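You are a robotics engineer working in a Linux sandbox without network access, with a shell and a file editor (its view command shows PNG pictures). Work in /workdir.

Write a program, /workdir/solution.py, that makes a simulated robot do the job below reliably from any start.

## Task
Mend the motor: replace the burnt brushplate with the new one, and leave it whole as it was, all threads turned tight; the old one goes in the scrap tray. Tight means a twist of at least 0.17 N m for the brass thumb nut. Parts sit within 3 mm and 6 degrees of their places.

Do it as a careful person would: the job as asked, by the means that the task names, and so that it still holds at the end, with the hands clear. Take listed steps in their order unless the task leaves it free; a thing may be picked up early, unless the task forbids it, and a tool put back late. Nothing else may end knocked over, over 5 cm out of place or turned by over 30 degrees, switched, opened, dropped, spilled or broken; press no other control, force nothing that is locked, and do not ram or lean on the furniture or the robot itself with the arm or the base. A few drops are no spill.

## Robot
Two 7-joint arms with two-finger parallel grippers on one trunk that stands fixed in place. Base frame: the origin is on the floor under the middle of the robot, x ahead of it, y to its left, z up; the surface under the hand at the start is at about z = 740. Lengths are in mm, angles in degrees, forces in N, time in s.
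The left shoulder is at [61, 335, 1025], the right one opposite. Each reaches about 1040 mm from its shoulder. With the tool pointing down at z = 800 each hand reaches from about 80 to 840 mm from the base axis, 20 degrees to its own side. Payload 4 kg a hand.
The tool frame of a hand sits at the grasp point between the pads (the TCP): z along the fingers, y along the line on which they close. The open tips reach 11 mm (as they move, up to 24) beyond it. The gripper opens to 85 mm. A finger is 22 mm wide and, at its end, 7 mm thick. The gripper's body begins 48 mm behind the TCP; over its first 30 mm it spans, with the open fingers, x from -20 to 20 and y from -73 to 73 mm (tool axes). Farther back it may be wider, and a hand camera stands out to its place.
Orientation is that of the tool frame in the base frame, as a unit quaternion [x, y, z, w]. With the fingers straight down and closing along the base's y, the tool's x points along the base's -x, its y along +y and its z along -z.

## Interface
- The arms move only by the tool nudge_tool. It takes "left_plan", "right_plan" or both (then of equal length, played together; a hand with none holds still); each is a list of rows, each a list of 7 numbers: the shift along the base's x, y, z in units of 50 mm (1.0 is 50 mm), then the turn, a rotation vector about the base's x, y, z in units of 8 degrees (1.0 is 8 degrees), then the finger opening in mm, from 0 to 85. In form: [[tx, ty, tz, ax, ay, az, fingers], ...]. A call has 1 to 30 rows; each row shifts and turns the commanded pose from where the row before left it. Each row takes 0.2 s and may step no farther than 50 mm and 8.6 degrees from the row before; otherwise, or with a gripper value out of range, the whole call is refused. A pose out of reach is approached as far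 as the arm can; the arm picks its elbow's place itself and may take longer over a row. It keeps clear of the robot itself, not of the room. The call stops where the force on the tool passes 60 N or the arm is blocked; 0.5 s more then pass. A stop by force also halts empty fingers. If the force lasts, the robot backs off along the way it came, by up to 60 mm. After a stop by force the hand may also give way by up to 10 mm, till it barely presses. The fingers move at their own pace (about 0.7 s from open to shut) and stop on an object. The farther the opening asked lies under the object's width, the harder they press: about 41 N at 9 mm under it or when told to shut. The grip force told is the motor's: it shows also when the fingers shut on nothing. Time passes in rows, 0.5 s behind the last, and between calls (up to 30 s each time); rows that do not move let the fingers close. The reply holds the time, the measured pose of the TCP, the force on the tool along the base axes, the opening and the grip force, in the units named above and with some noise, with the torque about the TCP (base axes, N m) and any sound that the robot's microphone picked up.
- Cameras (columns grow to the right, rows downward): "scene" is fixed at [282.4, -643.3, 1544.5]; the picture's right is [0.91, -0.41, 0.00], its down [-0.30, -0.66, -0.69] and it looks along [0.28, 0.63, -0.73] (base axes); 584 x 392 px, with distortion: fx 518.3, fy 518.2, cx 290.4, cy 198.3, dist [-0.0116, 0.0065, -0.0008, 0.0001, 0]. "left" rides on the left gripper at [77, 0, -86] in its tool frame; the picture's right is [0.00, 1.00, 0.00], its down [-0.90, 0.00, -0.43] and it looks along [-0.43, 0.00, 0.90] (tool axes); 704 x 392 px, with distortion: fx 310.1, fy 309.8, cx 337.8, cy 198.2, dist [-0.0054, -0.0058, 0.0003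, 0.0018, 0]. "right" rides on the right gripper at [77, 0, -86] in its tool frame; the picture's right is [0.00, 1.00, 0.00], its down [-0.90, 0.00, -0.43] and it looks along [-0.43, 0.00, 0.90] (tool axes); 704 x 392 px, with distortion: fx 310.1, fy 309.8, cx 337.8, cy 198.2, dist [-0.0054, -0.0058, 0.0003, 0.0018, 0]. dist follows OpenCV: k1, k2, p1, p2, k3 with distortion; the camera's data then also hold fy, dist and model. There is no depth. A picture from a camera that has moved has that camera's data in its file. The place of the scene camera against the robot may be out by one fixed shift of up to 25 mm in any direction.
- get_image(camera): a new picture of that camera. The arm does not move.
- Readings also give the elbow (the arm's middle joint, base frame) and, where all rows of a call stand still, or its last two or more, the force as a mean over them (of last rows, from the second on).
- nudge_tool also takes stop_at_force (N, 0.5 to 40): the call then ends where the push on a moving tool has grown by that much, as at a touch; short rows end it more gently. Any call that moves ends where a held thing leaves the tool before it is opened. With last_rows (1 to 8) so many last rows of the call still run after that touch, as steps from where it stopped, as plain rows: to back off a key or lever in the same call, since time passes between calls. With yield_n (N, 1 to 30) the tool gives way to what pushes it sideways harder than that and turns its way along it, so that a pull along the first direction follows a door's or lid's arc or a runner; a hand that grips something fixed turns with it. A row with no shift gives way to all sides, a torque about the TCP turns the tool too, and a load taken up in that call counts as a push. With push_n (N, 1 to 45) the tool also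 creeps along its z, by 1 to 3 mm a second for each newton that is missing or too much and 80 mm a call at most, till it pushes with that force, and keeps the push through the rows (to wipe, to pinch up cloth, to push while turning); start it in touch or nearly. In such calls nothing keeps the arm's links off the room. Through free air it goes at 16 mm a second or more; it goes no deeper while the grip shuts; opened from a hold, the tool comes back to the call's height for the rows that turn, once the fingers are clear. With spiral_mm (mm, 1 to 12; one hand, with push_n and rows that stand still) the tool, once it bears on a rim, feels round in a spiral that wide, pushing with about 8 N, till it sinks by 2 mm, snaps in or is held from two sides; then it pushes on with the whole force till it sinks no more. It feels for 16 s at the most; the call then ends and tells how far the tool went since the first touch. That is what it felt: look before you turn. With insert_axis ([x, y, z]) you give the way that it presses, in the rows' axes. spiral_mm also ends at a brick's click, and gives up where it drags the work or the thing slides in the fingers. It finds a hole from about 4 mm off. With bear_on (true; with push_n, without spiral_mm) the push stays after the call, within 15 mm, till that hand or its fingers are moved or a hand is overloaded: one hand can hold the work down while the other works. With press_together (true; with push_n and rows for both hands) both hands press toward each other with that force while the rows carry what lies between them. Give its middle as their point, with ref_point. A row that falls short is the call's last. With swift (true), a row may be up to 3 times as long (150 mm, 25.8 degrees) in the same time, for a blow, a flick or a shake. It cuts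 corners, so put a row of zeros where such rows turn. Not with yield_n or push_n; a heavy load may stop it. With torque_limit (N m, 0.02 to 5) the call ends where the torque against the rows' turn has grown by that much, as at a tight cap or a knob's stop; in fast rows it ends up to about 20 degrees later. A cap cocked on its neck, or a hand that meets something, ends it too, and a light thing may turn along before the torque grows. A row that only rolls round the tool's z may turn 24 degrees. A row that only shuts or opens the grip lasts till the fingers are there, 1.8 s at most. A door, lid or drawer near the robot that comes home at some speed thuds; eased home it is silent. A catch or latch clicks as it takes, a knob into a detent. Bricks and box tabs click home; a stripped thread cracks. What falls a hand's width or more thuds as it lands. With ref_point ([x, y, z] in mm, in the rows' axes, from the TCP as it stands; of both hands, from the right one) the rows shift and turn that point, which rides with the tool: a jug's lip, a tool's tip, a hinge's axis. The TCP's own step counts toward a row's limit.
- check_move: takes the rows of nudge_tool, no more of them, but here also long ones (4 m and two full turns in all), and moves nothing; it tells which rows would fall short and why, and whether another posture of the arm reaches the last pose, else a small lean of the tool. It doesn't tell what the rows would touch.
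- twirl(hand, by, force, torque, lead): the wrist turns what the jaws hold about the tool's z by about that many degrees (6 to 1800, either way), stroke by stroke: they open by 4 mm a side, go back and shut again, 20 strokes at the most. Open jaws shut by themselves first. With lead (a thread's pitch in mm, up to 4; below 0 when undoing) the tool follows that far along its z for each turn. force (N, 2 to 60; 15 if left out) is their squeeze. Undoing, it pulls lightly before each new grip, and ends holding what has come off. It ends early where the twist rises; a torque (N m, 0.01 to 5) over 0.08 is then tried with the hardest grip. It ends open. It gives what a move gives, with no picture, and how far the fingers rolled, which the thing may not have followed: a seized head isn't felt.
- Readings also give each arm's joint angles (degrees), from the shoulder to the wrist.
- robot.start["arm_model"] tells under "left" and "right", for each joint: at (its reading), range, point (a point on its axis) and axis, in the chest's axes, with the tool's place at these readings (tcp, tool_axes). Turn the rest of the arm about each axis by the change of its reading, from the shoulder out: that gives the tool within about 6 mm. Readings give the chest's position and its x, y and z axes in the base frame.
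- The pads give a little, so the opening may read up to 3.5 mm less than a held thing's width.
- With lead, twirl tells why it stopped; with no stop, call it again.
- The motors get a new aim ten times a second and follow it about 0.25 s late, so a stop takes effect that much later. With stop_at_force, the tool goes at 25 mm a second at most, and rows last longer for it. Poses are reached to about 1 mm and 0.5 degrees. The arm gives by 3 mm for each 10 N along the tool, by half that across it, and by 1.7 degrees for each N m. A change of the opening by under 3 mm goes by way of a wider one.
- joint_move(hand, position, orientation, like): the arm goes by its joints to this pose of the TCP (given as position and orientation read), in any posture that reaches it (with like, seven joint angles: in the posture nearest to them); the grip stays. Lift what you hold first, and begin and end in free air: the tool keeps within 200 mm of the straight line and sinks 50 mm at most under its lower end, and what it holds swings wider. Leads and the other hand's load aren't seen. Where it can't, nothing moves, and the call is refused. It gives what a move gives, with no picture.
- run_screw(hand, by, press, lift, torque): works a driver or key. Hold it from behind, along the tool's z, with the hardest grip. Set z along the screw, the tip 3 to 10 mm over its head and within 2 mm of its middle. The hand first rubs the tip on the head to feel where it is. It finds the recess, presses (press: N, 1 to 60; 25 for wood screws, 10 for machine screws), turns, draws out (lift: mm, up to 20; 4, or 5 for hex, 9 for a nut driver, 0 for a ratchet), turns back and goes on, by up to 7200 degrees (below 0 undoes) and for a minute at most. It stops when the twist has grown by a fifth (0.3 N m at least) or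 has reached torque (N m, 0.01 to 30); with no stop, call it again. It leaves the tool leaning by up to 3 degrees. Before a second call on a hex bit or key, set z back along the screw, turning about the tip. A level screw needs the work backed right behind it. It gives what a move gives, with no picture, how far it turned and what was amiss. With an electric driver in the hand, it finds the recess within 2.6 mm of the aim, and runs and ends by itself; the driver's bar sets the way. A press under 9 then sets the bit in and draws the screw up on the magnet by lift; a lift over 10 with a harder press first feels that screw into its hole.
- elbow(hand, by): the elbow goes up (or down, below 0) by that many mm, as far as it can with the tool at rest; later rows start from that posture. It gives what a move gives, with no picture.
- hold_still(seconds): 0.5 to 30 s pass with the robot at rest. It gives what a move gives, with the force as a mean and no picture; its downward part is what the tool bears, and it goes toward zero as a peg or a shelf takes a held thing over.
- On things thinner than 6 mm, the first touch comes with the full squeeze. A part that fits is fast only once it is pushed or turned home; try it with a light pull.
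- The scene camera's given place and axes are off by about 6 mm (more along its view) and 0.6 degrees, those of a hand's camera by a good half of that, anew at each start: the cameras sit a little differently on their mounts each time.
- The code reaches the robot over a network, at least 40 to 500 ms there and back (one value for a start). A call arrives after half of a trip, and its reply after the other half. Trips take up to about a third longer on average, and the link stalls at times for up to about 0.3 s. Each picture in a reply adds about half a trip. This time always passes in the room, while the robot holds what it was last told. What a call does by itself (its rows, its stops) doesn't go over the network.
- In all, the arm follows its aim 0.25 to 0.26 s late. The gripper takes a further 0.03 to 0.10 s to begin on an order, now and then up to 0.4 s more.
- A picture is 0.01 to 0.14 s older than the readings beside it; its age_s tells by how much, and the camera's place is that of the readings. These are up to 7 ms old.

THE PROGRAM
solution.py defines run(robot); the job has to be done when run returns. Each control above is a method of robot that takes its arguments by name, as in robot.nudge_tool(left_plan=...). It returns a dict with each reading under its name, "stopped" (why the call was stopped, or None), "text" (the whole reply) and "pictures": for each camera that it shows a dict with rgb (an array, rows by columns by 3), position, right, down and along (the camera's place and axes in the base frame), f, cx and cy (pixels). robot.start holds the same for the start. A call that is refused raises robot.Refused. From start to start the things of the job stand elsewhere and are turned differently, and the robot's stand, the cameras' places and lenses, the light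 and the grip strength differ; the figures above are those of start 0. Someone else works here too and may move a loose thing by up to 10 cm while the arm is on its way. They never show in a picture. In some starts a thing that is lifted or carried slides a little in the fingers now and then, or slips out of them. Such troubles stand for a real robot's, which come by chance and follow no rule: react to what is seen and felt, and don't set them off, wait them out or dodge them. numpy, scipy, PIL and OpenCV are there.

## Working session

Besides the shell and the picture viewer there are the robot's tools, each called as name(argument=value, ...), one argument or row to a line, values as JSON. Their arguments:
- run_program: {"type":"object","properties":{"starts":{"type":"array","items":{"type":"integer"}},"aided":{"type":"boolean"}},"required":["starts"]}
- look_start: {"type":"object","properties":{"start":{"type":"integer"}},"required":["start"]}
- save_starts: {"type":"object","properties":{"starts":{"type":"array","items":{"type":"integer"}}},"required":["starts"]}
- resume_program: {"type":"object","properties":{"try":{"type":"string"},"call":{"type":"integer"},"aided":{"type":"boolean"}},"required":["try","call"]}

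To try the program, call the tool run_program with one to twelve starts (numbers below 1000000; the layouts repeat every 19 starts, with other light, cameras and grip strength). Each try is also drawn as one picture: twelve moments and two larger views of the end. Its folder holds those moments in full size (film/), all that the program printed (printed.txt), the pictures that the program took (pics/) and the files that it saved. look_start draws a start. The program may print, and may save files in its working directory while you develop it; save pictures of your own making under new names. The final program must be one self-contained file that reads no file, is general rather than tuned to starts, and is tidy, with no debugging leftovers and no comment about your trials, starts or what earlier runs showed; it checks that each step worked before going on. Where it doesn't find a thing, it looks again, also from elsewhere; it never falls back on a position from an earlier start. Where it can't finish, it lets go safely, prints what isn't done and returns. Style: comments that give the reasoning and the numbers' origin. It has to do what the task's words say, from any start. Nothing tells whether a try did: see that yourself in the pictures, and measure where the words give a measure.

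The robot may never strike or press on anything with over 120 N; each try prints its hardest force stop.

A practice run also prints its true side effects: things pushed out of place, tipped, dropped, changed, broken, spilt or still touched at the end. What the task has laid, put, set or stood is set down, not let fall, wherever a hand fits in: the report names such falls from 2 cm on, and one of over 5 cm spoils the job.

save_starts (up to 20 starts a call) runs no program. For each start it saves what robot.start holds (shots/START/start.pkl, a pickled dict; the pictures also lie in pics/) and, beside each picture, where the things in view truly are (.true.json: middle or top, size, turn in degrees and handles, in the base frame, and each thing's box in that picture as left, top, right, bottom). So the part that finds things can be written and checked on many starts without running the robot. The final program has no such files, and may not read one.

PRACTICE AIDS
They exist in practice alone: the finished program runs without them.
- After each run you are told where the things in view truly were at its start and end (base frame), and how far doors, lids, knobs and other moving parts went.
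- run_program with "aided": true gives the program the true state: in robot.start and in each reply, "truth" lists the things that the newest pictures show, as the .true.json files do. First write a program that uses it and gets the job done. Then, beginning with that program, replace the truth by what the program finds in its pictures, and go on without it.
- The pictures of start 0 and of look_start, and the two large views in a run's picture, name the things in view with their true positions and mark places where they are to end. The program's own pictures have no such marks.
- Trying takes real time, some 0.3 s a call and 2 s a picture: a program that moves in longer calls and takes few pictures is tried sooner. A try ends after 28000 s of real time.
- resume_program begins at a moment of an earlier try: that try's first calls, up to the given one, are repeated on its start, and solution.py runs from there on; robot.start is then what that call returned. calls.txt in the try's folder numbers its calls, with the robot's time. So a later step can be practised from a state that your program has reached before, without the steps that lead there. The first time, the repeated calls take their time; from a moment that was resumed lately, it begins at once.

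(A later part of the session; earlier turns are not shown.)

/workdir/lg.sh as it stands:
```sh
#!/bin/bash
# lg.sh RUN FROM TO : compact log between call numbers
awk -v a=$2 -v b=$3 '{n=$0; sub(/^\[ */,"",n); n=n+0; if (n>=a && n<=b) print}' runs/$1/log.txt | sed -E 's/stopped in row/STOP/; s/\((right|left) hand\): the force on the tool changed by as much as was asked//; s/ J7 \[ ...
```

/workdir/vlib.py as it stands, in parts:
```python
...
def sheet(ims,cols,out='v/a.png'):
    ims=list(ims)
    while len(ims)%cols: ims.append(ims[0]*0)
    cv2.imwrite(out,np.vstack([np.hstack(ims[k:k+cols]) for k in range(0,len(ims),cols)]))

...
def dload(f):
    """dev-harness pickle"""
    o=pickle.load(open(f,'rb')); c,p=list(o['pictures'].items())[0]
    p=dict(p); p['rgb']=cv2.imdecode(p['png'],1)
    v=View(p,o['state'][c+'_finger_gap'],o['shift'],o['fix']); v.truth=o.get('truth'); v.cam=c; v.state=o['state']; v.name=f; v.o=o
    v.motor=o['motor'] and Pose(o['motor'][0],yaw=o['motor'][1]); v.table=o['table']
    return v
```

```bash
cd /workdir && grep -n "screw_on\|tighten\|feel_height" runs/042_start143/log.txt; ./lg.sh 042_start143 345 377 T 330
```

```text
19:[ 13   18.4]   > feel_height
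24:[ 17   25.8]   < feel_height 0.1
359:[248  475.4]  > screw_on right nut
415:[293  608.4]   > feel_height
420:[297  615.3]   < feel_height -0.6
421:[297  615.3]   > tighten right nut
439:[312  657.2]  > screw_on left nut
494:[356  784.6]   > feel_height
499:[360  791.6]   < feel_height -0.5
500:[360  791.6]   > tighten left nut
[345 749.0] nudge l 1 [534. 139.3 876.3] d [-1.1 1.2 1.3] [-6.7 0.2 0.2] F [0.6, 0.8, 0.3] T [0.02, 0.03, 0.01] gap 38.1 0.0
[346 755.1] nudge l 16 [534. 139.5 877.8] d [-1.1 1.4 0.3] [-54.3 0.2 0.2] F [3.1, 1.4, -0.6] T [0.03, -0.04, 0.0] gap 24.5 42.0
[347 760.3] nudge l 15 {'torque_limit': 0.22} [533.5 138.6 876.8] d [-1.6 0.5 -0.1] [-6.7 0.1 -0.1] F [-1.6, -1.0, -0.2] T [0.06, 0.0, 0.03] gap 24.5 42.2
[348 761.4] nudge l 1 [534.3 138.9 877. ] d [-0.8 0.8 0.1] [-6.7 0.1 -0.1] F [0.3, -0.1, 0.1] T [-0.01, -0.01, 0.05] gap 38.4 0.1
[349 767.5] nudge l 16 [534.6 139.1 876.5] d [-0.5 1. -1. ] [-54.3 0.1 -0.1] F [3.5, 1.1, 0.6] T [0.05, -0.01, -0.01] gap 24.8 41.8
[350 773.2] nudge l 15 {'torque_limit': 0.22} [533.6 138.3 875.7] d [-1.5 0.2 -0. ] [-6.2 0.2 -0.2] F [1.6, -2.9, -0.1] T [0.08, -0.05, 0.1] gap 24.8 41.6
[351 774.2] nudge l 1 [533.4 139.5 875.7] d [-1.7 1.4 -0. ] [-6.2 0.2 -0.2] F [-0.2, 0.6, 0.3] T [0.03, 0.0, 0.0] gap 38.9 0.1
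[352 780.4] nudge l 16 [534.1 139.5 878.4] d [-1. 1.4 0.9] [-54.2 0.2 -0.3] F [-1.1, 0.5, 0.3] T [0.1, -0.15, 0.06] gap 24.8 42.0
[353 781.3] nudge l 15 {'torque_limit': 0.22} [534. 140. 877.9] d [-1.1 1.9 -0.5] [-61.8 -0.1 -0.1] F [-1.1, 1.3, 0.2] T [-0.04, 0.02, -0.08] gap 24.5 41.8 STOP 2 (left hand): the torque grew by the amount asked
[353 781.3] > release left nut
[354 782.4] nudge l 1 [534.2 139.6 877.9] d [ 0.2 -0.4 0. ] [-61.6 -0.1 -0.1] F [-0.6, 0.0, 0.1] T [-0.01, 0.04, 0.02] gap 38.2 0.1
[355 783.2] nudge l 1 [534.2 139.6 878. ] d [ 0.2 -0.4 0.1] [-61.6 -0.1 -0.1] F [0.5, -0.6, -0.7] T [-0.03, -0.01, -0.02] gap 38.2 0.0
[356 784.6] nudge l 4 [534.3 139.4 896.8] d [ 0.3 -0.6 0.6] [-61.6 -0.1 -0.1] F [-0.4, 0.2, 0.7] T [-0.03, 0.03, 0.03] gap 38.2 0.1
[356 784.6] > feel_height
[357 785.6] nudge l 2 [534.3 138.5 905.6] d [-0.8 0.4 0.2] [-61.6 -0.1 -0.1] F [0.7, -0.2, -0.7] T [0.02, -0.02, -0.01] gap 0.0 29.4
[358 786.8] nudge l 3 [534.3 138.5 905.4] d [-0.6 0.3 -0.1] [-61.6 -0.1 -0.1] F [0.4, 0.1, 0.0] T [-0.02, 0.0, 0.01] gap 0.0 30.2
[359 790.6] nudge l 21 f3.0 [535.1 137.8 886.9] d [-0. -0.3 11.5] [-61.6 -0.1 -0.1] F [0.0, -0.3, 0.3] T [-0.01, 0.01, 0.01] gap 0.0 29.6 STOP 16 
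[360 791.6] nudge l 2 [535.7 138.5 905.4] d [0.6 0.6 0.5] [-61.6 -0.1 -0.1] F [-0.5, -0.5, 0.0] T [0.01, -0.04, -0.01] gap 0.0 30.1
[360 791.6] < feel_height -0.5
[360 791.6] > tighten left nut
[361 792.6] nudge l 2 [535.5 138.7 910.1] d [ 0.4 0.8 -0. ] [-61.6 -0.1 -0.1] F [-0.3, -0.2, 1.2] T [0.03, 0.01, 0.02] gap 0.0 29.8
[362 795.6] nudge l 12 [534.9 137.3 909.1] d [-0.2 -0.8 -1. ] [-150.3 0.2 -0.4] F [0.6, 0.3, -0.1] T [-0.03, 0.03, 0.01] gap 38.1 0.1
[363 796.6] nudge l 2 [533.4 137.4 896.8] d [-1.7 -0.7 -1.3] [-150.3 0.2 -0.4] F [-0.5, -0.3, -0.2] T [0.0, 0.0, 0.0] gap 38.1 0.0
[363 796.6] > grip left nut
[364 797.7] nudge l 2 [534.2 137.6 893.9] d [-0.9 -0.5 -1.9] [-150.3 0.2 -0.4] F [0.4, -0.6, -1.0] T [-0.03, 0.03, -0.02] gap 38.1 0.0
[365 798.7] nudge l 2 [534.3 137.6 894.1] d [-0.8 -0.5 -1.5] [-150.3 0.2 -0.4] F [-0.3, 0.7, -1.4] T [0.02, 0.01, 0.01] gap 38.1 0.0
[366 800.3] nudge l 5 f6.0 [535.8 138.2 877.2] d [ 0.7 0.1 -0.3] [-150.3 0.2 -0.4] F [0.2, 0.9, 1.0] T [-0.02, 0.01, 0.0] gap 38.1 0.0
[367 801.5] nudge l 1 [535.4 138.4 877.5] d [-0.1 0.2 0.2] [-150.2 0.2 -0.5] F [-1.8, 2.4, 0.9] T [-0.02, -0.05, 0.08] gap 24.1 41.9
[368 802.5] nudge l 2 [535.4 138.4 877.5] d [-0.1 0.2 0.2] [-150.2 0.2 -0.5] F [-3.3, 2.0, 1.0] T [0.01, 0.05, 0.03] gap 24.1 41.5
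[369 814.1] twirl l 0 {'hand': 'left', 'by': 120, 'force': 40, 'torque': 0.3, 'lead': 1.0} [535.4 138.5 877.3] d [-0.1 0.3 -0. ] [-153.7 -0.2 -0.1] F [-0.2, 0.8, -0.8] T [-0.01, 0.02, -0.02] gap 37.1 0.0 fingers rolled: 1.0 strokes: 2 stopped: the twist at the wrist rose to the torque asked for
[370 814.9] nudge l 1 [535.4 138.5 877.4] d [0. 0. 0.1] [-153.7 -0.2 -0.1] F [0.2, -1.0, 0.8] T [0.03, 0.02, 0.01] gap 37.1 0.2
[371 816.9] nudge l 3 [534.9 138.3 877.6] d [-0.2 0.2 0.1] [-150.7 -0.3 -0.1] F [-0.8, -0.7, 0.0] T [0.06, 0.14, -0.1] gap 24.5 41.9
[372 828.9] twirl l 0 {'hand': 'left', 'by': 120, 'force': 40, 'torque': 0.3, 'lead': 1.0} [534.8 138.1 877.5] d [-0.3 -0. -0.1] [-155.8 0. -0.4] F [0.2, 0.0, 0.2] T [0.03, -0.01, 0.02] gap 37.1 0.0 fingers rolled: 1.0 strokes: 2 stopped: the twist at the wrist rose to the torque asked for
[372 828.9] > release left nut
[373 829.7] nudge l 1 [534.8 138.1 877.6] d [0. 0. 0.1] [-155.8 0. -0.4] F [-0.6, 0.1, 0.0] T [-0.03, 0.03, -0.02] gap 37.1 0.0
[374 830.5] nudge l 1 [534.8 138.1 877.6] d [0. 0. 0.1] [-155.8 0. -0.4] F [0.1, -0.2, 0.0] T [-0.02, -0.01, 0.01] gap 37.1 0.0
[375 831.9] nudge l 4 [535.7 138.3 895.2] d [ 0.8 0.3 -0.6] [-155.8 0. -0.4] F [0.8, 0.1, 0.2] T [0.01, -0.04, -0.02] gap 37.1 0.1
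[376 832.9] nudge l 2 [535.9 138.5 909. ] d [ 0.8 0.4 -1.1] [-155.8 0. -0.4] F [0.5, -0.7, 0.8] T [-0.02, -0.02, 0.0] gap 37.1 0.1
[377 837.7] nudge l 21 [ 299.9 499.7 1071.5] d [-0.1 -0.3 1.4] [40.5 0.1 -0.5] F [0.2, 1.0, 0.4] T [-0.02, -0.03, -0.02] gap 85.0 0.1
```

View /workdir/runs/042_start143/film.png

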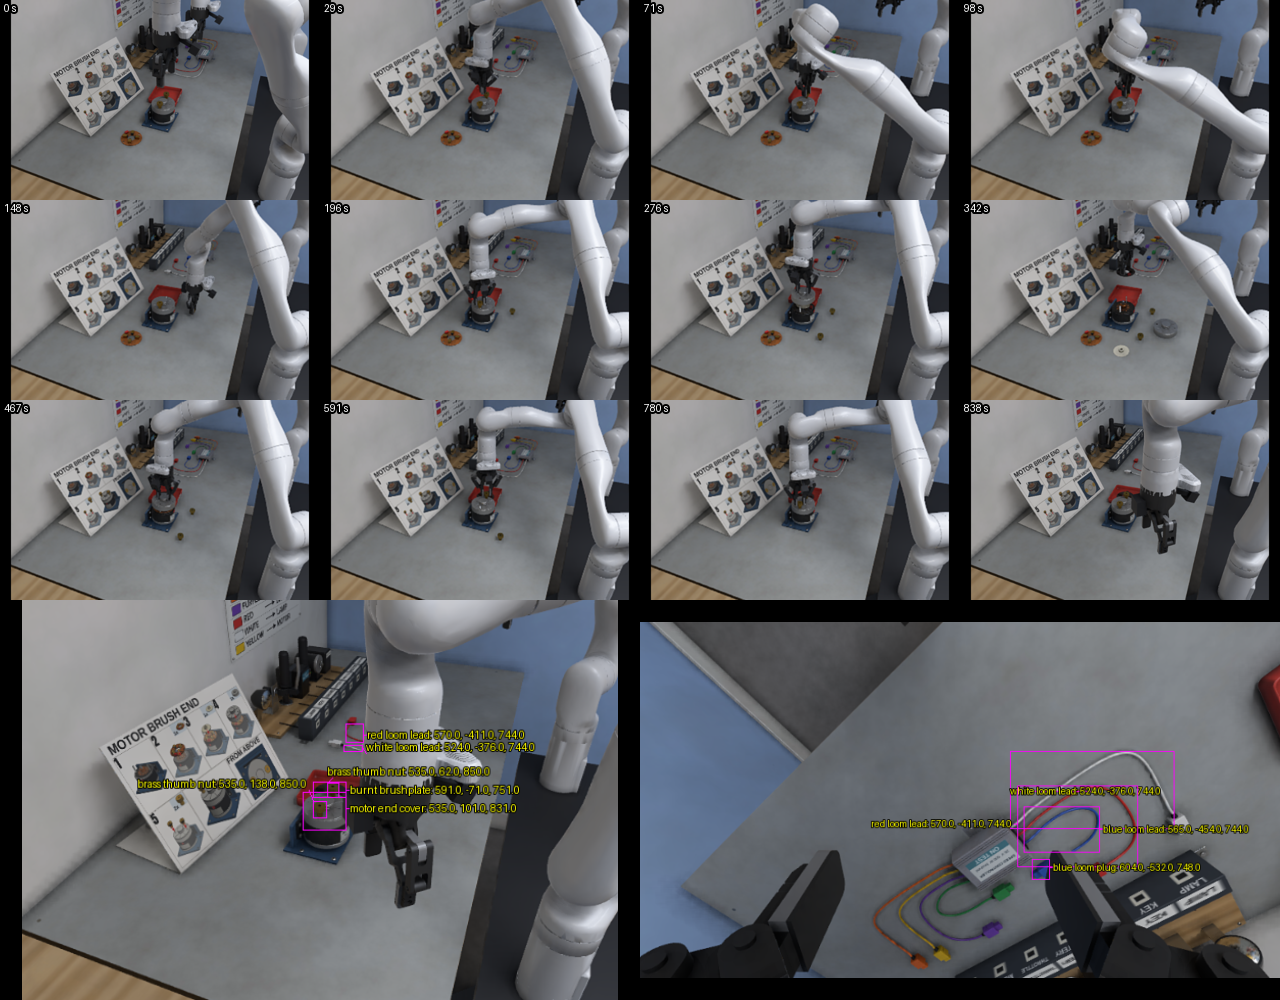

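```bash
cd /workdir && grep -n "disc" runs/042_start140/log.txt | cut -c1-200; for r in 144 147 148; do echo == $r; grep -n "TROUBLE\|hunt\|survey\|rescue" runs/042_start$r/log.txt | cut -c1-200; done
```

```text
165:[121  325.9]  > remove insulating disc
166:[121  325.9]   > take insulating disc
170:[124  332.5]    > confirm insulating disc
172:[125  332.5]    < confirm insulating disc: est [585.1 -49.6 829.9] 0.4 0.0 truth []
173:[125  332.5]    > grip insulating disc
179:[130  340.2]    > lift insulating disc
182:[132  343.9]   > set_down insulating disc
184:[133  347.1]    > measure_hold insulating disc
186:[134  347.1]    < measure_hold held [-0.2  0.  27. ] [-90.6   0.3   0.2] insulating disc: est [525.2 131.2 882.2] 90.6 0.4 truth []
190:[137  354.4]    > release insulating disc
195:[141  359.8]   > confirm insulating disc
197:[142  359.8]   < confirm insulating disc: est [524.7 131.1 739.9] 91.0 0.0 truth []
332:[225  505.2]  > install insulating disc
333:[225  505.2]   > take insulating disc
337:[228  512.4]    > confirm insulating disc
339:[229  512.4]    < confirm insulating disc: est [524.6 130.9 739.9] 91.0 0.0 truth []
340:[229  512.4]    > grip insulating disc
348:[236  523.1]    > lift insulating disc
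351:[238  526.8]   > thread insulating disc
353:[239  530.1]    > measure_hold insulating disc
355:[240  530.1]    < measure_hold held [-0.5 -0.2 26.2] [-89.7  -0.1   0.5] insulating disc: est [584.5 -50.6 884.6] 0.7 0.1 truth []
359:[243  537.2]   > release insulating disc
364:[247  542.1]   > confirm insulating disc
366:[248  542.1]   < confirm insulating disc: est [585.1 -49.6 829.9] 0.4 0.0 truth []
== 144
503:[350  756.1]     TROUBLE the left nut is not seen where it should be
507:[351  757.7]   > hunt left nut
510:[353  762.4]   < hunt left nut: est [371.1 120.  739.9] -77.4 0.0 truth []
== 147
253:[174  355.0]     TROUBLE the new brushplate has slipped out of the fingers
== 148
342:[235  492.2]     TROUBLE right arm stopped in row 5 (right hand): the held thing left the tool
347:[237  494.9]   > hunt cover
350:[239  496.3]    > survey cover
353:[242  500.0]     picture survey
355:[244  504.1]     picture survey
357:[246  508.2]     picture survey
358:[246  508.2]    < survey merit 1.26 cover: est [ 474.6 -141.3  739.9] 90.3 0.4 truth []
359:[246  508.2]   < hunt cover: est [ 474.6 -141.3  739.9] 90.3 0.4 truth []
```

run_program(
  starts=[143,144,140,124],
  aided=true,
)

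```text
start 143: the program ran to its end; ended at 966 s after 448 calls; force stops 0; side effects: none; picture: runs/043_start143/film.png
truly, at the start (base frame, mm): new brushplate middle [616.0, 258.0, 747.0], turned 59.0 degrees; motor end cover middle [535.0, 100.0, 831.0], turned -90.0 degrees; brass thumb nut middle [535.0, 138.0, 850.0], turned -90.0 degrees; brass thumb nut middle [535.0, 62.0, 850.0], turned -90.0 degrees; scrap tray top [589.0, -69.0, 744.0], turned -86.0 degrees; scrap tray middle [589.0, -69.0, 752.0], turned -86.0 degrees; white loom lead middle [524.0, -376.0, 744.0]; white loom plug middle [669.0, -310.0, 748.0], turned -90.0 degrees
truly, at the end (base frame, mm): motor end cover middle [535.0, 100.0, 831.0], turned -90.0 degrees; brass thumb nut middle [535.0, 138.0, 850.0], turned -167.0 degrees; brass thumb nut middle [535.0, 62.0, 850.0], turned -123.0 degrees; burnt brushplate middle [592.0, -71.0, 751.0], turned -135.0 degrees; white loom lead middle [524.0, -376.0, 744.0]; blue loom lead middle [565.0, -454.0, 744.0]; red loom lead middle [570.0, -411.0, 744.0]; blue loom plug middle [604.0, -532.0, 748.0], turned -180.0 degrees
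fit the new brushplate: left arm stopped in row 8 (left hand): the held thing left the tool
calls 416 pictures 45 time 909.6
AUDIT right nut turned on by 2.0
AUDIT left nut turned on by 1.0

start 144: the program ran to its end; ended at 967 s after 434 calls; force stops 0; side effects: none; picture: runs/043_start144/film.png
truly, at the start (base frame, mm): new brushplate middle [509.0, 250.0, 747.0], turned 97.0 degrees; motor end cover middle [535.0, 0.0, 831.0], turned -90.0 degrees; brass thumb nut middle [535.0, 38.0, 850.0], turned -90.0 degrees; brass thumb nut middle [535.0, -38.0, 850.0], turned -90.0 degrees; scrap tray top [617.0, -192.0, 744.0], turned -83.0 degrees; scrap tray middle [617.0, -192.0, 752.0], turned -83.0 degrees; motor leaflet middle [830.0, -62.0, 873.0], turned -92.0 degrees; white loom plug middle [669.0, -410.0, 748.0], turned -90.0 degrees; white loom lead middle [523.0, -476.0, 744.0]
truly, at the end (base frame, mm): new brushplate middle [535.0, -1.0, 822.0], turned -90.0 degrees; motor end cover middle [535.0, -1.0, 831.0], turned -90.0 degrees; brass thumb nut middle [535.0, 38.0, 850.0], turned -80.0 degrees; brass thumb nut middle [535.0, -38.0, 850.0], turned -87.0 degrees; burnt brushplate middle [620.0, -194.0, 751.0], turned -45.0 degrees; scrap tray top [617.0, -192.0, 744.0], turned -83.0 degrees; white loom lead middle [523.0, -476.0, 744.0]; blue loom lead middle [564.0, -554.0, 744.0]; red loom lead middle [570.0, -512.0, 744.0]
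calls 405 pictures 40 time 916.7
AUDIT right nut turned on by 1.0
AUDIT left nut turned on by 1.0

start 140: the program ran to its end; ended at 1059 s after 454 calls; force stops 0; side effects: none; picture: runs/043_start140/film.png
truly, at the start (base frame, mm): new brushplate middle [683.0, 158.0, 747.0], turned -41.0 degrees; motor end cover middle [585.0, -50.0, 831.0], turned -90.0 degrees; brass thumb nut middle [585.0, -12.0, 850.0], turned -90.0 degrees; brass thumb nut middle [585.0, -88.0, 850.0], turned -90.0 degrees; scrap tray top [517.0, -299.0, 744.0], turned -91.0 degrees; scrap tray middle [517.0, -299.0, 752.0], turned -91.0 degrees
truly, at the end (base frame, mm): new brushplate middle [586.0, -51.0, 822.0], turned -90.0 degrees; insulating disc middle [586.0, -50.0, 835.0], turned -91.0 degrees; motor end cover middle [585.0, -50.0, 831.0], turned -90.0 degrees; brass thumb nut middle [585.0, -12.0, 850.0], turned -84.0 degrees; brass thumb nut middle [585.0, -88.0, 850.0], turned -99.0 degrees; burnt brushplate middle [522.0, -300.0, 751.0], turned -60.0 degrees; scrap tray top [517.0, -299.0, 744.0], turned -91.0 degrees; white loom lead middle [574.0, -526.0, 744.0]; scrap tray middle [517.0, -299.0, 752.0], turned -91.0 degrees
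fit the cover: the cover has slipped out of the fingers
calls 420 pictures 46 time 990.7
AUDIT right nut turned on by 0.0
AUDIT left nut turned on by 2.0

start 124: the program ran to its end; ended at 1018 s after 464 calls; force stops 0; side effects: none; picture: runs/043_start124/film.png
truly, at the start (base frame, mm): new brushplate middle [616.0, 258.0, 747.0], turned 59.0 degrees; motor end cover middle [535.0, 100.0, 831.0], turned -90.0 degrees; brass thumb nut middle [535.0, 138.0, 850.0], turned -90.0 degrees; brass thumb nut middle [535.0, 62.0, 850.0], turned -90.0 degrees; scrap tray top [589.0, -69.0, 744.0], turned -86.0 degrees; scrap tray middle [589.0, -69.0, 752.0], turned -86.0 degrees
truly, at the end (base frame, mm): motor end cover middle [536.0, 100.0, 831.0], turned -90.0 degrees; brass thumb nut middle [535.0, 138.0, 850.0], turned -109.0 degrees; brass thumb nut middle [535.0, 62.0, 850.0], turned -173.0 degrees; burnt brushplate middle [591.0, -70.0, 751.0], turned -135.0 degrees; scrap tray top [589.0, -69.0, 744.0], turned -86.0 degrees; white loom lead middle [524.0, -376.0, 744.0]; blue loom lead middle [565.0, -454.0, 744.0]; red loom lead middle [570.0, -411.0, 744.0]; blue loom plug middle [604.0, -532.0, 748.0], turned -180.0 degrees
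take off the cover: the cover has slipped out of the fingers
take off the insulating disc: the insulating disc has slipped out of the fingers
calls 432 pictures 46 time 960.8
AUDIT right nut turned on by 1.0
AUDIT left nut turned on by 2.0
```

```bash
cd /workdir && ./lg.sh 042_start140 125 142 T 250; ./lg.sh 042_start140 229 248 T 250; cat > t64.py <<'EOF'
from vlib import *
ims=[]
for n in ('p125_confirm','p134_measure_hold','p142_confirm','p229_confirm','p240_measure_hold','p248_confirm'):
    v=dload(f'runs/042_start140/{n}.pkl')
    im=np.ascontiguousarray(v.picture['rgb'][...,::-1])
    ims.append(cv2.resize(im[120:392,200:480],None,fx=1.8,fy=1.8,interpolation=cv2.INTER_CUBIC))
sheet(ims,3)
EOF
python3 t64.py
```

```text
[125 332.5] picture confirm
[125 332.5] < confirm insulating disc: est [585.1 -49.6 829.9] 0.4 0.0 truth []
[125 332.5] > grip insulating disc
[126 334.9] nudge r 3 [584.9 -49.4 868.1] d [-0.2 0.2 -0.3] [-90.2 -0.2 -0.3] F [0.3, 0.5, 0.1] T [0.0, -0.01, 0.0] gap 36.1 0.0
[127 336.2] nudge r 2 [585. -49.4 868.1] d [-0.1 0.2 -0.3] [-90.2 -0.2 -0.3] F [-0.2, -0.6, -0.7] T [0.01, 0.01, 0.0] gap 36.1 0.1
[128 337.6] nudge r 3 f6.0 [585.4 -49.4 856.8] d [0.3 0.2 0.4] [-90.2 -0.2 -0.3] F [-0.2, 0.3, -0.1] T [0.04, -0.03, -0.01] gap 36.1 0.0
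[129 339.0] nudge r 1 [585.3 -49.4 856.9] d [0.1 0.1 0.3] [-90.2 -0.2 -0.3] F [-0.6, 0.8, 0.0] T [0.02, -0.01, 0.05] gap 19.9 37.4
[130 340.2] nudge r 2 [585.3 -49.4 856.9] d [0.1 0.1 0.3] [-90.2 -0.2 -0.3] F [0.7, 0.0, -0.3] T [-0.01, 0.02, 0.02] gap 19.9 38.1
[130 340.2] > lift insulating disc
[131 342.3] nudge r 6 f20.0 [584.9 -49.9 877.5] d [-0.3 -0.4 -0.1] [-90.1 -0.3 -0.2] F [-0.9, -0.4, 0.1] T [0.01, -0.06, -0.03] gap 19.9 37.6
[132 343.9] nudge r 3 [584.4 -48.8 910.3] d [-0.7 0.9 0.4] [-90. -0.3 -0.2] F [-0.6, -0.5, -0.8] T [-0.07, 0.0, 0.05] gap 19.9 37.6
[132 343.9] > set_down insulating disc
[133 347.1] nudge r 12 [525.2 131.2 909.2] d [ 0.1 0.8 -0.7] [-0. -0.5 -0.1] F [-1.4, 0.8, 0.8] T [0.0, -0.01, 0.03] gap 19.9 37.8
[133 347.1] > measure_hold insulating disc
[134 347.1] picture measure_hold
[134 347.1] < measure_hold held [-0.2 0. 27. ] [-90.6 0.3 0.2] insulating disc: est [525.2 131.2 882.2] 90.6 0.4 truth []
[135 349.4] nudge r 5 [524.2 130.7 812.9] d [-0.7 0.2 -0. ] [-0.1 -0.5 -0.3] F [0.9, 0.3, 0.1] T [0.02, 0.03, -0.02] gap 19.9 37.3
[136 352.1] nudge r 9 f4.0 [524.3 131.1 770.8] d [-0.6 0.6 -0.1] [-0.1 -0.5 -0.3] F [0.4, -0.2, -0.7] T [-0.02, 0.0, 0.01] gap 19.9 38.0
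[137 354.4] nudge r 12 f2.5 [524.5 131.1 767.4] d [-0.4 0.6 8.5] [-0.1 -0.5 -0.3] F [-0.2, 0.0, 0.8] T [0.01, -0.03, -0.01] gap 19.9 37.2 STOP 7 
[137 354.4] > release insulating disc
[138 355.6] nudge r 1 [524.4 131.1 767.4] d [-0.2 0.3 -0. ] [-0.1 -0.5 -0.3] F [0.6, -0.1, 0.4] T [-0.02, -0.01, 0.04] gap 36.0 0.0
[139 356.6] nudge r 1 [524.4 131.1 767.4] d [-0.2 0.3 -0. ] [-0.1 -0.5 -0.3] F [0.1, 0.1, 0.1] T [-0.01, 0.02, 0.02] gap 36.0 0.0
[140 358.0] nudge r 3 [524.7 131.2 779.9] d [-0. 0.3 0.5] [-0.1 -0.5 -0.3] F [0.1, -0.4, 0.5] T [-0.03, 0.02, -0.02] gap 36.0 0.1
[141 359.8] nudge r 2 [524.5 131.5 804.4] d [-0.2 0.6 -0. ] [-0.1 -0.6 -0.5] F [0.2, 0.1, -0.8] T [0.02, -0.02, -0.03] gap 85.1 0.0
[141 359.8] > confirm insulating disc
[142 359.8] picture confirm
[142 359.8] < confirm insulating disc: est [524.7 131.1 739.9] 91.0 0.0 truth []
[142 359.8] > note_way_round
[229 512.4] picture confirm
[229 512.4] < confirm insulating disc: est [524.6 130.9 739.9] 91.0 0.0 truth []
[229 512.4] > grip insulating disc
[230 514.6] nudge r 2 [524.2 130.5 799.7] d [-0.4 -0.4 -0.2] [ 1.3 -0.5 0.1] F [-0.4, 0.8, -0.2] T [-0.02, -0.01, -0.01] gap 35.9 0.0
[231 516.5] nudge r 5 f6.0 [525. 131.4 777.7] d [ 0.4 0.5 -0.7] [ 1.3 -0.5 0.1] F [0.5, -0.3, -0.8] T [-0.04, 0.03, -0.01] gap 35.9 0.1
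[232 517.6] nudge r 2 [525. 131.4 777.9] d [ 0.4 0.5 -0.5] [ 1.3 -0.5 0.1] F [0.3, -0.4, -0.8] T [0.02, 0.0, -0.02] gap 35.9 0.0
[233 518.9] nudge r 2 [525. 131.4 777.8] d [ 0.4 0.5 -0.6] [ 1.3 -0.5 0.1] F [0.4, -0.6, -0.4] T [0.02, -0.06, -0.02] gap 35.9 0.0
[234 520.3] nudge r 3 f6.0 [524.3 130.5 765.6] d [-0.3 -0.4 -0.8] [ 1.3 -0.5 0.1] F [0.3, 0.3, 0.7] T [0.01, 0.0, 0.03] gap 35.9 0.0
[235 521.8] nudge r 1 [524.5 130.7 766.1] d [ 0. -0. 0.] [ 1.3 -0.5 0.1] F [-0.4, -0.6, -1.3] T [0.0, -0.02, 0.0] gap 20.0 37.6
[236 523.1] nudge r 2 [524.5 130.7 766.1] d [ 0. -0. 0.] [ 1.3 -0.5 0.1] F [1.2, 1.4, 0.4] T [0.01, 0.03, -0.01] gap 20.0 37.5
[236 523.1] > lift insulating disc
[237 524.8] nudge r 4 f20.0 [524.6 130.7 780. ] d [ 0.1 -0. -0.1] [ 1.3 -0.5 0.1] F [0.5, -0.3, 0.3] T [0.01, -0.04, -0.01] gap 20.0 37.8
[238 526.8] nudge r 6 [524.6 130.3 909.9] d [ 0.1 -0.4 -0. ] [ 1.3 -0.5 0.1] F [1.0, -0.2, -0.1] T [-0.02, 0.0, -0.01] gap 20.0 37.9
[238 526.8] > thread insulating disc
[239 530.1] nudge r 12 [584.6 -50.4 910.8] d [-0.5 -0.8 0.9] [-89. -0.5 0.2] F [-0.9, -0.2, 0.2] T [-0.05, -0.01, -0.01] gap 19.4 38.2
[239 530.1] > measure_hold insulating disc
[240 530.1] picture measure_hold
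[240 530.1] < measure_hold held [-0.5 -0.2 26.2] [-89.7 -0.1 0.5] insulating disc: est [584.5 -50.6 884.6] 0.7 0.1 truth []
[241 532.4] nudge r 5 [584.8 -49.6 879.3] d [-0.4 -0.2 0.2] [-88.9 -0.5 0. ] F [-0.3, -0.2, -0.7] T [0.02, 0.01, 0.01] gap 19.4 37.6
[242 534.8] nudge r 8 f4.0 [584.6 -49.6 868.4] d [-0.6 -0.2 0.3] [-88.9 -0.5 0. ] F [0.3, -0.7, -0.1] T [0.0, 0.0, -0.02] gap 19.4 37.6
[243 537.2] nudge r 8 f7.0 [585.3 -48.9 855.7] d [0.4 0.6 2.1] [-88.9 -0.5 0.2] F [-1.1, -2.1, 3.3] T [-0.05, 0.03, 0.02] gap 19.4 37.6
[243 537.2] > release insulating disc
[244 538.5] nudge r 1 [585.6 -49. 854.4] d [0.7 0.5 0.8] [-88.9 -0.5 0.2] F [0.7, 0.5, 1.6] T [0.03, 0.02, 0.01] gap 36.3 0.1
[245 539.5] nudge r 1 [585.4 -49. 854.4] d [0.5 0.5 0.8] [-88.9 -0.5 0.2] F [0.8, -0.3, 2.6] T [-0.03, 0.01, 0.0] gap 36.3 0.0
[246 540.9] nudge r 3 [585.1 -49.3 865.2] d [ 0.2 0.3 -0.4] [-88.9 -0.5 0.2] F [0.2, 0.3, 0.6] T [0.03, -0.01, 0.02] gap 36.3 0.0
[247 542.1] nudge r 2 [585.6 -49.2 889.6] d [ 0.5 0.4 -0.3] [-88.9 -0.9 0.1] F [0.7, -0.4, -0.1] T [-0.01, -0.03, -0.01] gap 85.2 0.0
[247 542.1] > confirm insulating disc
[248 542.1] picture confirm
[248 542.1] < confirm insulating disc: est [585.1 -49.6 829.9] 0.4 0.0 truth []
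[248 542.1] > install cover
[248 542.1] > take cover
```

View /workdir/v/a.png

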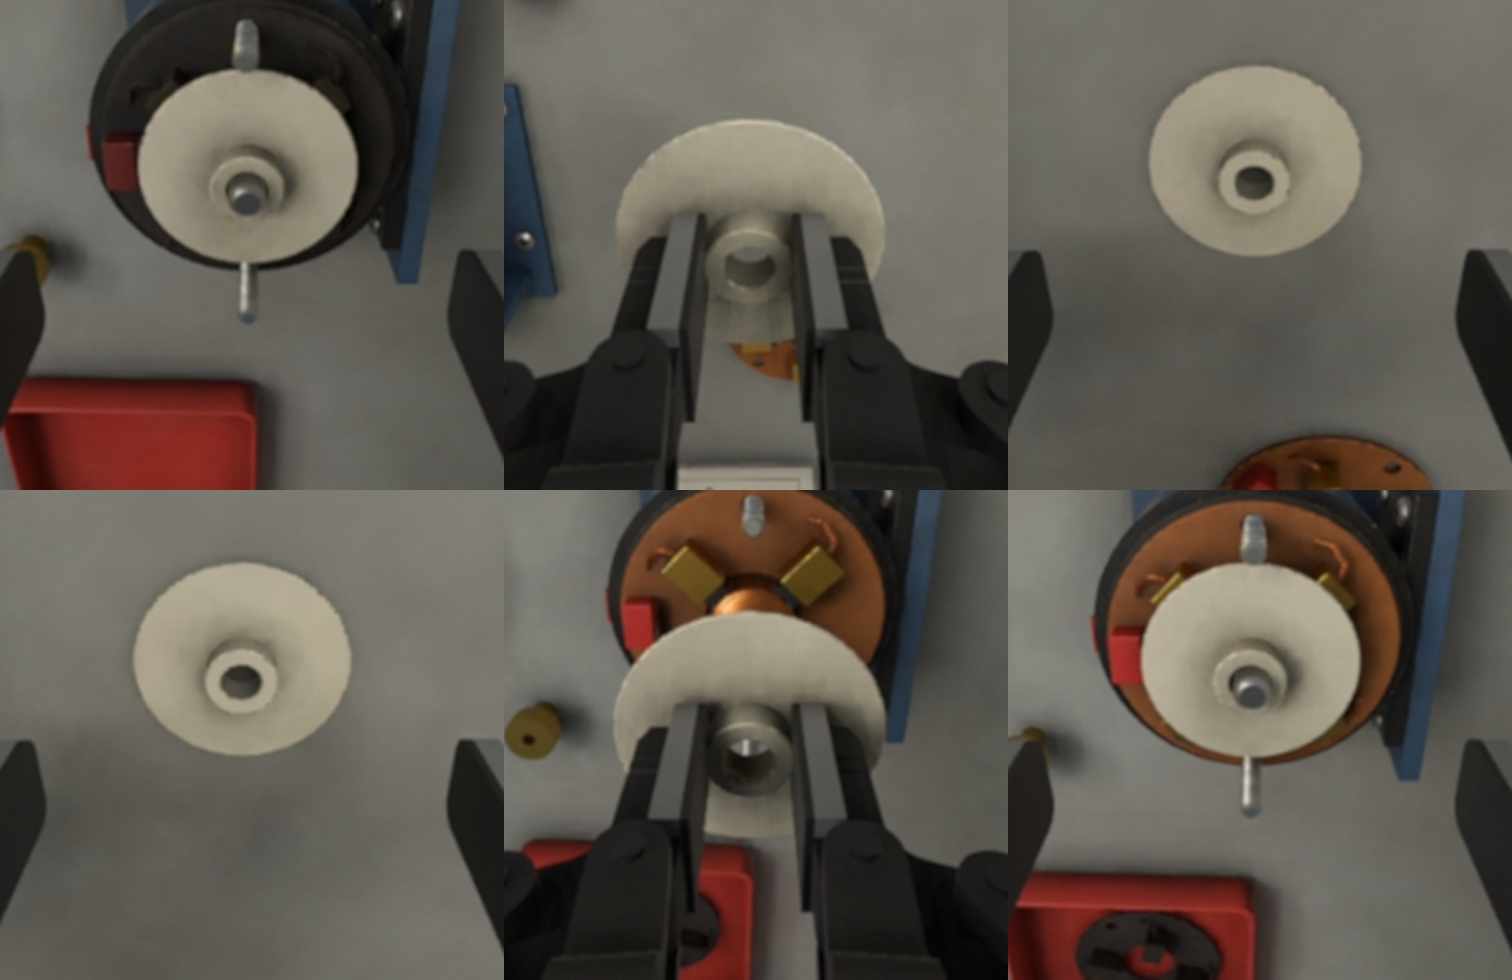

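run_program(
  starts=[151,152,153,154,155,156,157,158,159,160,161,162],
)

```text
start 151: the program ran to its end; ended at 1234 s after 521 calls; force stops 0; side effects: none; picture: runs/044_start151/film.png
truly, at the start (base frame, mm): new brushplate middle [563.0, 96.0, 747.0], turned 73.0 degrees; motor end cover middle [585.0, -50.0, 831.0], turned -90.0 degrees; brass thumb nut middle [585.0, -12.0, 850.0], turned -90.0 degrees; brass thumb nut middle [585.0, -88.0, 850.0], turned -90.0 degrees; scrap tray top [620.0, -313.0, 744.0], turned -91.0 degrees; motor leaflet middle [811.0, 46.0, 873.0], turned -84.0 degrees; scrap tray middle [620.0, -313.0, 752.0], turned -91.0 degrees
truly, at the end (base frame, mm): new brushplate middle [585.0, -51.0, 822.0], turned -91.0 degrees; motor end cover middle [585.0, -50.0, 831.0], turned -90.0 degrees; brass thumb nut middle [585.0, -12.0, 850.0], turned -83.0 degrees; brass thumb nut middle [585.0, -88.0, 850.0], turned 93.0 degrees; burnt brushplate middle [623.0, -315.0, 751.0], turned -60.0 degrees; scrap tray top [620.0, -313.0, 744.0], turned -91.0 degrees; white loom lead middle [574.0, -526.0, 744.0]
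take off the right nut: the right nut has slipped out of the fingers
take off the right nut: right arm stopped in row 4 (right hand): the held thing left the tool
take off the right nut: the fingers shut to 0 mm on the right nut
take off the right nut: the right nut is not seen where it should be
take off the right nut: right arm stopped in row 6 (right hand): the held thing left the tool
fit the cover: right arm stopped in row 5 (right hand): the held thing left the tool
calls 521 pictures 53 time 1233.8

start 152: the program ran to its end; ended at 794 s after 366 calls; force stops 0; side effects: none; picture: runs/044_start152/film.png
truly, at the start (base frame, mm): new brushplate middle [519.0, 130.0, 747.0], turned -38.0 degrees; motor end cover middle [635.0, -50.0, 831.0], turned -90.0 degrees; brass thumb nut middle [635.0, -12.0, 850.0], turned -90.0 degrees; brass thumb nut middle [635.0, -88.0, 850.0], turned -90.0 degrees; scrap tray top [656.0, -320.0, 744.0], turned -116.0 degrees; scrap tray middle [656.0, -320.0, 752.0], turned -116.0 degrees; white loom lead middle [624.0, -526.0, 744.0]
truly, at the end (base frame, mm): new brushplate middle [636.0, -49.0, 822.0], turned -90.0 degrees; motor end cover middle [635.0, -50.0, 831.0], turned -90.0 degrees; brass thumb nut middle [635.0, -12.0, 850.0], turned -91.0 degrees; brass thumb nut middle [635.0, -88.0, 850.0], turned -97.0 degrees; burnt brushplate middle [658.0, -323.0, 751.0], turned -60.0 degrees; scrap tray top [656.0, -320.0, 744.0], turned -116.0 degrees
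calls 366 pictures 36 time 794.4

start 153: the program ran to its end; ended at 774 s after 354 calls; force stops 0; side effects: none; picture: runs/044_start153/film.png
truly, at the start (base frame, mm): new brushplate middle [534.0, 190.0, 747.0], turned -143.0 degrees; motor end cover middle [585.0, 0.0, 831.0], turned -90.0 degrees; brass thumb nut middle [585.0, 38.0, 850.0], turned -90.0 degrees; brass thumb nut middle [585.0, -38.0, 850.0], turned -90.0 degrees; scrap tray top [563.0, -226.0, 744.0], turned -90.0 degrees; scrap tray middle [563.0, -226.0, 752.0], turned -90.0 degrees; white loom lead middle [573.0, -476.0, 744.0]; white loom plug middle [719.0, -410.0, 748.0], turned -90.0 degrees; motor leaflet middle [849.0, 9.0, 873.0], turned -90.0 degrees
truly, at the end (base frame, mm): new brushplate middle [585.0, 0.0, 822.0], turned -91.0 degrees; motor end cover middle [585.0, 0.0, 831.0], turned -91.0 degrees; brass thumb nut middle [585.0, 38.0, 850.0], turned -88.0 degrees; brass thumb nut middle [585.0, -38.0, 850.0], turned -90.0 degrees; burnt brushplate middle [567.0, -228.0, 751.0], turned -45.0 degrees; scrap tray top [563.0, -226.0, 744.0], turned -90.0 degrees; white loom lead middle [573.0, -476.0, 744.0]
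calls 354 pictures 34 time 774.1

start 154: the program ran to its end; ended at 878 s after 397 calls; force stops 0; side effects: none; picture: runs/044_start154/film.png
truly, at the start (base frame, mm): new brushplate middle [591.0, 251.0, 747.0], turned 69.0 degrees; motor end cover middle [635.0, 50.0, 831.0], turned -90.0 degrees; brass thumb nut middle [635.0, 88.0, 850.0], turned -90.0 degrees; brass thumb nut middle [635.0, 12.0, 850.0], turned -90.0 degrees; scrap tray top [624.0, -188.0, 744.0], turned -89.0 degrees; scrap tray middle [624.0, -188.0, 752.0], turned -89.0 degrees
truly, at the end (base frame, mm): motor end cover middle [635.0, 50.0, 831.0], turned -91.0 degrees; brass thumb nut middle [635.0, 88.0, 850.0], turned -169.0 degrees; brass thumb nut middle [635.0, 12.0, 850.0], turned -117.0 degrees; burnt brushplate middle [625.0, -191.0, 751.0], turned -135.0 degrees; scrap tray top [624.0, -188.0, 744.0], turned -89.0 degrees
calls 397 pictures 41 time 878.4

start 155: the program ran to its end; ended at 860 s after 357 calls; force stops 0; side effects: none; picture: runs/044_start155/film.png
truly, at the start (base frame, mm): new brushplate middle [430.0, 82.0, 747.0], turned -2.0 degrees; motor end cover middle [585.0, -50.0, 831.0], turned -90.0 degrees; brass thumb nut middle [585.0, -12.0, 850.0], turned -90.0 degrees; brass thumb nut middle [585.0, -88.0, 850.0], turned -90.0 degrees; scrap tray top [513.0, -309.0, 744.0], turned -74.0 degrees; scrap tray middle [513.0, -309.0, 752.0], turned -74.0 degrees; white loom lead middle [574.0, -526.0, 744.0]; white loom plug middle [719.0, -460.0, 748.0], turned -90.0 degrees; red loom lead middle [620.0, -561.0, 744.0]
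truly, at the end (base frame, mm): new brushplate middle [585.0, -50.0, 822.0], turned -91.0 degrees; motor end cover middle [585.0, -49.0, 831.0], turned -91.0 degrees; brass thumb nut middle [585.0, -12.0, 850.0], turned -84.0 degrees; brass thumb nut middle [585.0, -88.0, 850.0], turned -95.0 degrees; burnt brushplate middle [516.0, -310.0, 751.0], turned -60.0 degrees; scrap tray top [513.0, -309.0, 744.0], turned -74.0 degrees; white loom lead middle [574.0, -526.0, 744.0]; scrap tray middle [513.0, -309.0, 752.0], turned -74.0 degrees
calls 357 pictures 34 time 860.2

start 156: the program ran to its end; ended at 984 s after 396 calls; force stops 0; side effects: none; picture: runs/044_start156/film.png
truly, at the start (base frame, mm): new brushplate middle [607.0, 261.0, 747.0], turned 163.0 degrees; motor end cover middle [635.0, 100.0, 831.0], turned -90.0 degrees; brass thumb nut middle [635.0, 138.0, 850.0], turned -90.0 degrees; brass thumb nut middle [635.0, 62.0, 850.0], turned -90.0 degrees; scrap tray top [719.0, -152.0, 744.0], turned -111.0 degrees; scrap tray middle [719.0, -152.0, 752.0], turned -111.0 degrees; white loom lead middle [624.0, -376.0, 744.0]
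truly, at the end (base frame, mm): motor end cover middle [635.0, 100.0, 831.0], turned -91.0 degrees; brass thumb nut middle [635.0, 138.0, 850.0], turned -104.0 degrees; brass thumb nut middle [635.0, 62.0, 850.0], turned -106.0 degrees; burnt brushplate middle [719.0, -154.0, 751.0], turned -135.0 degrees; scrap tray top [719.0, -152.0, 744.0], turned -111.0 degrees
calls 396 pictures 40 time 983.9

start 157: the program ran to its end; ended at 935 s after 417 calls; force stops 0; side effects: none; picture: runs/044_start157/film.png
truly, at the start (base frame, mm): new brushplate middle [534.0, 171.0, 747.0], turned -150.0 degrees; motor end cover middle [635.0, -50.0, 831.0], turned -90.0 degrees; brass thumb nut middle [635.0, -12.0, 850.0], turned -90.0 degrees; brass thumb nut middle [635.0, -88.0, 850.0], turned -90.0 degrees; scrap tray top [649.0, -314.0, 744.0], turned -55.0 degrees; scrap tray middle [649.0, -314.0, 752.0], turned -55.0 degrees; white loom lead middle [624.0, -526.0, 744.0]
truly, at the end (base frame, mm): new brushplate middle [636.0, -50.0, 822.0], turned -90.0 degrees; motor end cover middle [635.0, -49.0, 831.0], turned -90.0 degrees; brass thumb nut middle [635.0, -12.0, 850.0], turned -35.0 degrees; brass thumb nut middle [635.0, -88.0, 850.0], turned -97.0 degrees; burnt brushplate middle [649.0, -316.0, 751.0], turned -60.0 degrees; scrap tray top [649.0, -314.0, 744.0], turned -55.0 degrees
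fit the cover: right arm stopped in row 5 (right hand): the held thing left the tool
fit the cover: the cover has slipped out of the fingers
screw on the left nut: right arm stopped in row 5 (right hand): the held thing left the tool
calls 417 pictures 46 time 934.5

start 158: the program ran to its end; ended at 973 s after 365 calls; force stops 0; side effects: none; picture: runs/044_start158/film.png
truly, at the start (base frame, mm): new brushplate middle [527.0, 149.0, 747.0], turned -72.0 degrees; motor end cover middle [585.0, 0.0, 831.0], turned -90.0 degrees; brass thumb nut middle [585.0, 38.0, 850.0], turned -90.0 degrees; brass thumb nut middle [585.0, -38.0, 850.0], turned -90.0 degrees; scrap tray top [551.0, -255.0, 744.0], turned -94.0 degrees; scrap tray middle [551.0, -255.0, 752.0], turned -94.0 degrees
truly, at the end (base frame, mm): new brushplate middle [585.0, 0.0, 822.0], turned -91.0 degrees; motor end cover middle [586.0, 0.0, 831.0], turned -91.0 degrees; brass thumb nut middle [585.0, 38.0, 850.0], turned -83.0 degrees; brass thumb nut middle [585.0, -38.0, 850.0], turned -89.0 degrees; burnt brushplate middle [552.0, -257.0, 751.0], turned -45.0 degrees; scrap tray top [551.0, -255.0, 744.0], turned -94.0 degrees; white loom lead middle [574.0, -476.0, 744.0]
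calls 365 pictures 34 time 972.3

start 159: the program ran to its end; ended at 865 s after 398 calls; force stops 0; side effects: none; picture: runs/044_start159/film.png
truly, at the start (base frame, mm): new brushplate middle [683.0, 158.0, 747.0], turned -41.0 degrees; motor end cover middle [585.0, -50.0, 831.0], turned -90.0 degrees; brass thumb nut middle [585.0, -12.0, 850.0], turned -90.0 degrees; brass thumb nut middle [585.0, -88.0, 850.0], turned -90.0 degrees; scrap tray top [517.0, -299.0, 744.0], turned -91.0 degrees; scrap tray middle [517.0, -299.0, 752.0], turned -91.0 degrees; white loom lead middle [574.0, -526.0, 744.0]; white loom plug middle [719.0, -460.0, 748.0], turned -90.0 degrees
truly, at the end (base frame, mm): new brushplate middle [586.0, -50.0, 822.0], turned -90.0 degrees; insulating disc middle [585.0, -49.0, 835.0], turned -90.0 degrees; motor end cover middle [585.0, -49.0, 831.0], turned -90.0 degrees; brass thumb nut middle [585.0, -12.0, 850.0], turned -88.0 degrees; brass thumb nut middle [585.0, -88.0, 850.0], turned -98.0 degrees; burnt brushplate middle [520.0, -303.0, 751.0], turned -60.0 degrees; scrap tray top [517.0, -299.0, 744.0], turned -91.0 degrees; white loom lead middle [574.0, -526.0, 744.0]; scrap tray middle [517.0, -299.0, 752.0], turned -91.0 degrees
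calls 398 pictures 41 time 865.0

start 160: the program ran to its end; ended at 936 s after 354 calls; force stops 0; side effects: none; picture: runs/044_start160/film.png
truly, at the start (base frame, mm): new brushplate middle [537.0, 55.0, 747.0], turned 58.0 degrees; motor end cover middle [685.0, -50.0, 831.0], turned -90.0 degrees; brass thumb nut middle [685.0, -12.0, 850.0], turned -90.0 degrees; brass thumb nut middle [685.0, -88.0, 850.0], turned -90.0 degrees; scrap tray top [664.0, -315.0, 744.0], turned -106.0 degrees; scrap tray middle [664.0, -315.0, 752.0], turned -106.0 degrees
truly, at the end (base frame, mm): new brushplate middle [685.0, -50.0, 822.0], turned -91.0 degrees; motor end cover middle [685.0, -50.0, 831.0], turned -91.0 degrees; brass thumb nut middle [685.0, -12.0, 850.0], turned -90.0 degrees; brass thumb nut middle [685.0, -88.0, 850.0], turned -98.0 degrees; burnt brushplate middle [665.0, -318.0, 751.0], turned -60.0 degrees; scrap tray top [664.0, -315.0, 744.0], turned -106.0 degrees
calls 354 pictures 34 time 935.5

start 161: the program ran to its end; ended at 999 s after 400 calls; force stops 0; side effects: none; picture: runs/044_start161/film.png
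truly, at the start (base frame, mm): new brushplate middle [692.0, 136.0, 747.0], turned 91.0 degrees; motor end cover middle [635.0, 0.0, 831.0], turned -90.0 degrees; brass thumb nut middle [635.0, 38.0, 850.0], turned -90.0 degrees; brass thumb nut middle [635.0, -38.0, 850.0], turned -90.0 degrees; scrap tray top [638.0, -199.0, 744.0], turned -104.0 degrees; scrap tray middle [638.0, -199.0, 752.0], turned -104.0 degrees
truly, at the end (base frame, mm): motor end cover middle [635.0, 0.0, 831.0], turned -91.0 degrees; brass thumb nut middle [635.0, 38.0, 850.0], turned -109.0 degrees; brass thumb nut middle [635.0, -38.0, 850.0], turned -178.0 degrees; burnt brushplate middle [642.0, -201.0, 751.0], turned -135.0 degrees; scrap tray top [638.0, -199.0, 744.0], turned -104.0 degrees
calls 400 pictures 41 time 999.2

start 162: the program ran to its end; ended at 1239 s after 495 calls; force stops 0; side effects: none; picture: runs/044_start162/film.png
truly, at the start (base frame, mm): new brushplate middle [616.0, 258.0, 747.0], turned 59.0 degrees; motor end cover middle [535.0, 100.0, 831.0], turned -90.0 degrees; brass thumb nut middle [535.0, 138.0, 850.0], turned -90.0 degrees; brass thumb nut middle [535.0, 62.0, 850.0], turned -90.0 degrees; scrap tray top [589.0, -69.0, 744.0], turned -86.0 degrees; scrap tray middle [589.0, -69.0, 752.0], turned -86.0 degrees; white loom lead middle [524.0, -376.0, 744.0]; white loom plug middle [669.0, -310.0, 748.0], turned -90.0 degrees; red loom lead middle [570.0, -411.0, 744.0]
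truly, at the end (base frame, mm): motor end cover middle [535.0, 100.0, 831.0], turned -90.0 degrees; brass thumb nut middle [535.0, 138.0, 850.0], turned 138.0 degrees; brass thumb nut middle [535.0, 62.0, 850.0], turned -124.0 degrees; burnt brushplate middle [591.0, -71.0, 751.0], turned -135.0 degrees; scrap tray top [589.0, -69.0, 744.0], turned -86.0 degrees; white loom lead middle [524.0, -376.0, 744.0]; blue loom lead middle [565.0, -454.0, 744.0]; red loom lead middle [570.0, -411.0, 744.0]; blue loom plug middle [604.0, -532.0, 748.0], turned -180.0 degrees
take off the right nut: the right nut has slipped out of the fingers
take off the left nut: the left nut has slipped out of the fingers
take off the left nut: left arm does not reach [389. 142. 784.]
screw on the left nut: left arm stopped in row 10 (left hand): the held thing left the tool
calls 495 pictures 44 time 1239.0
```

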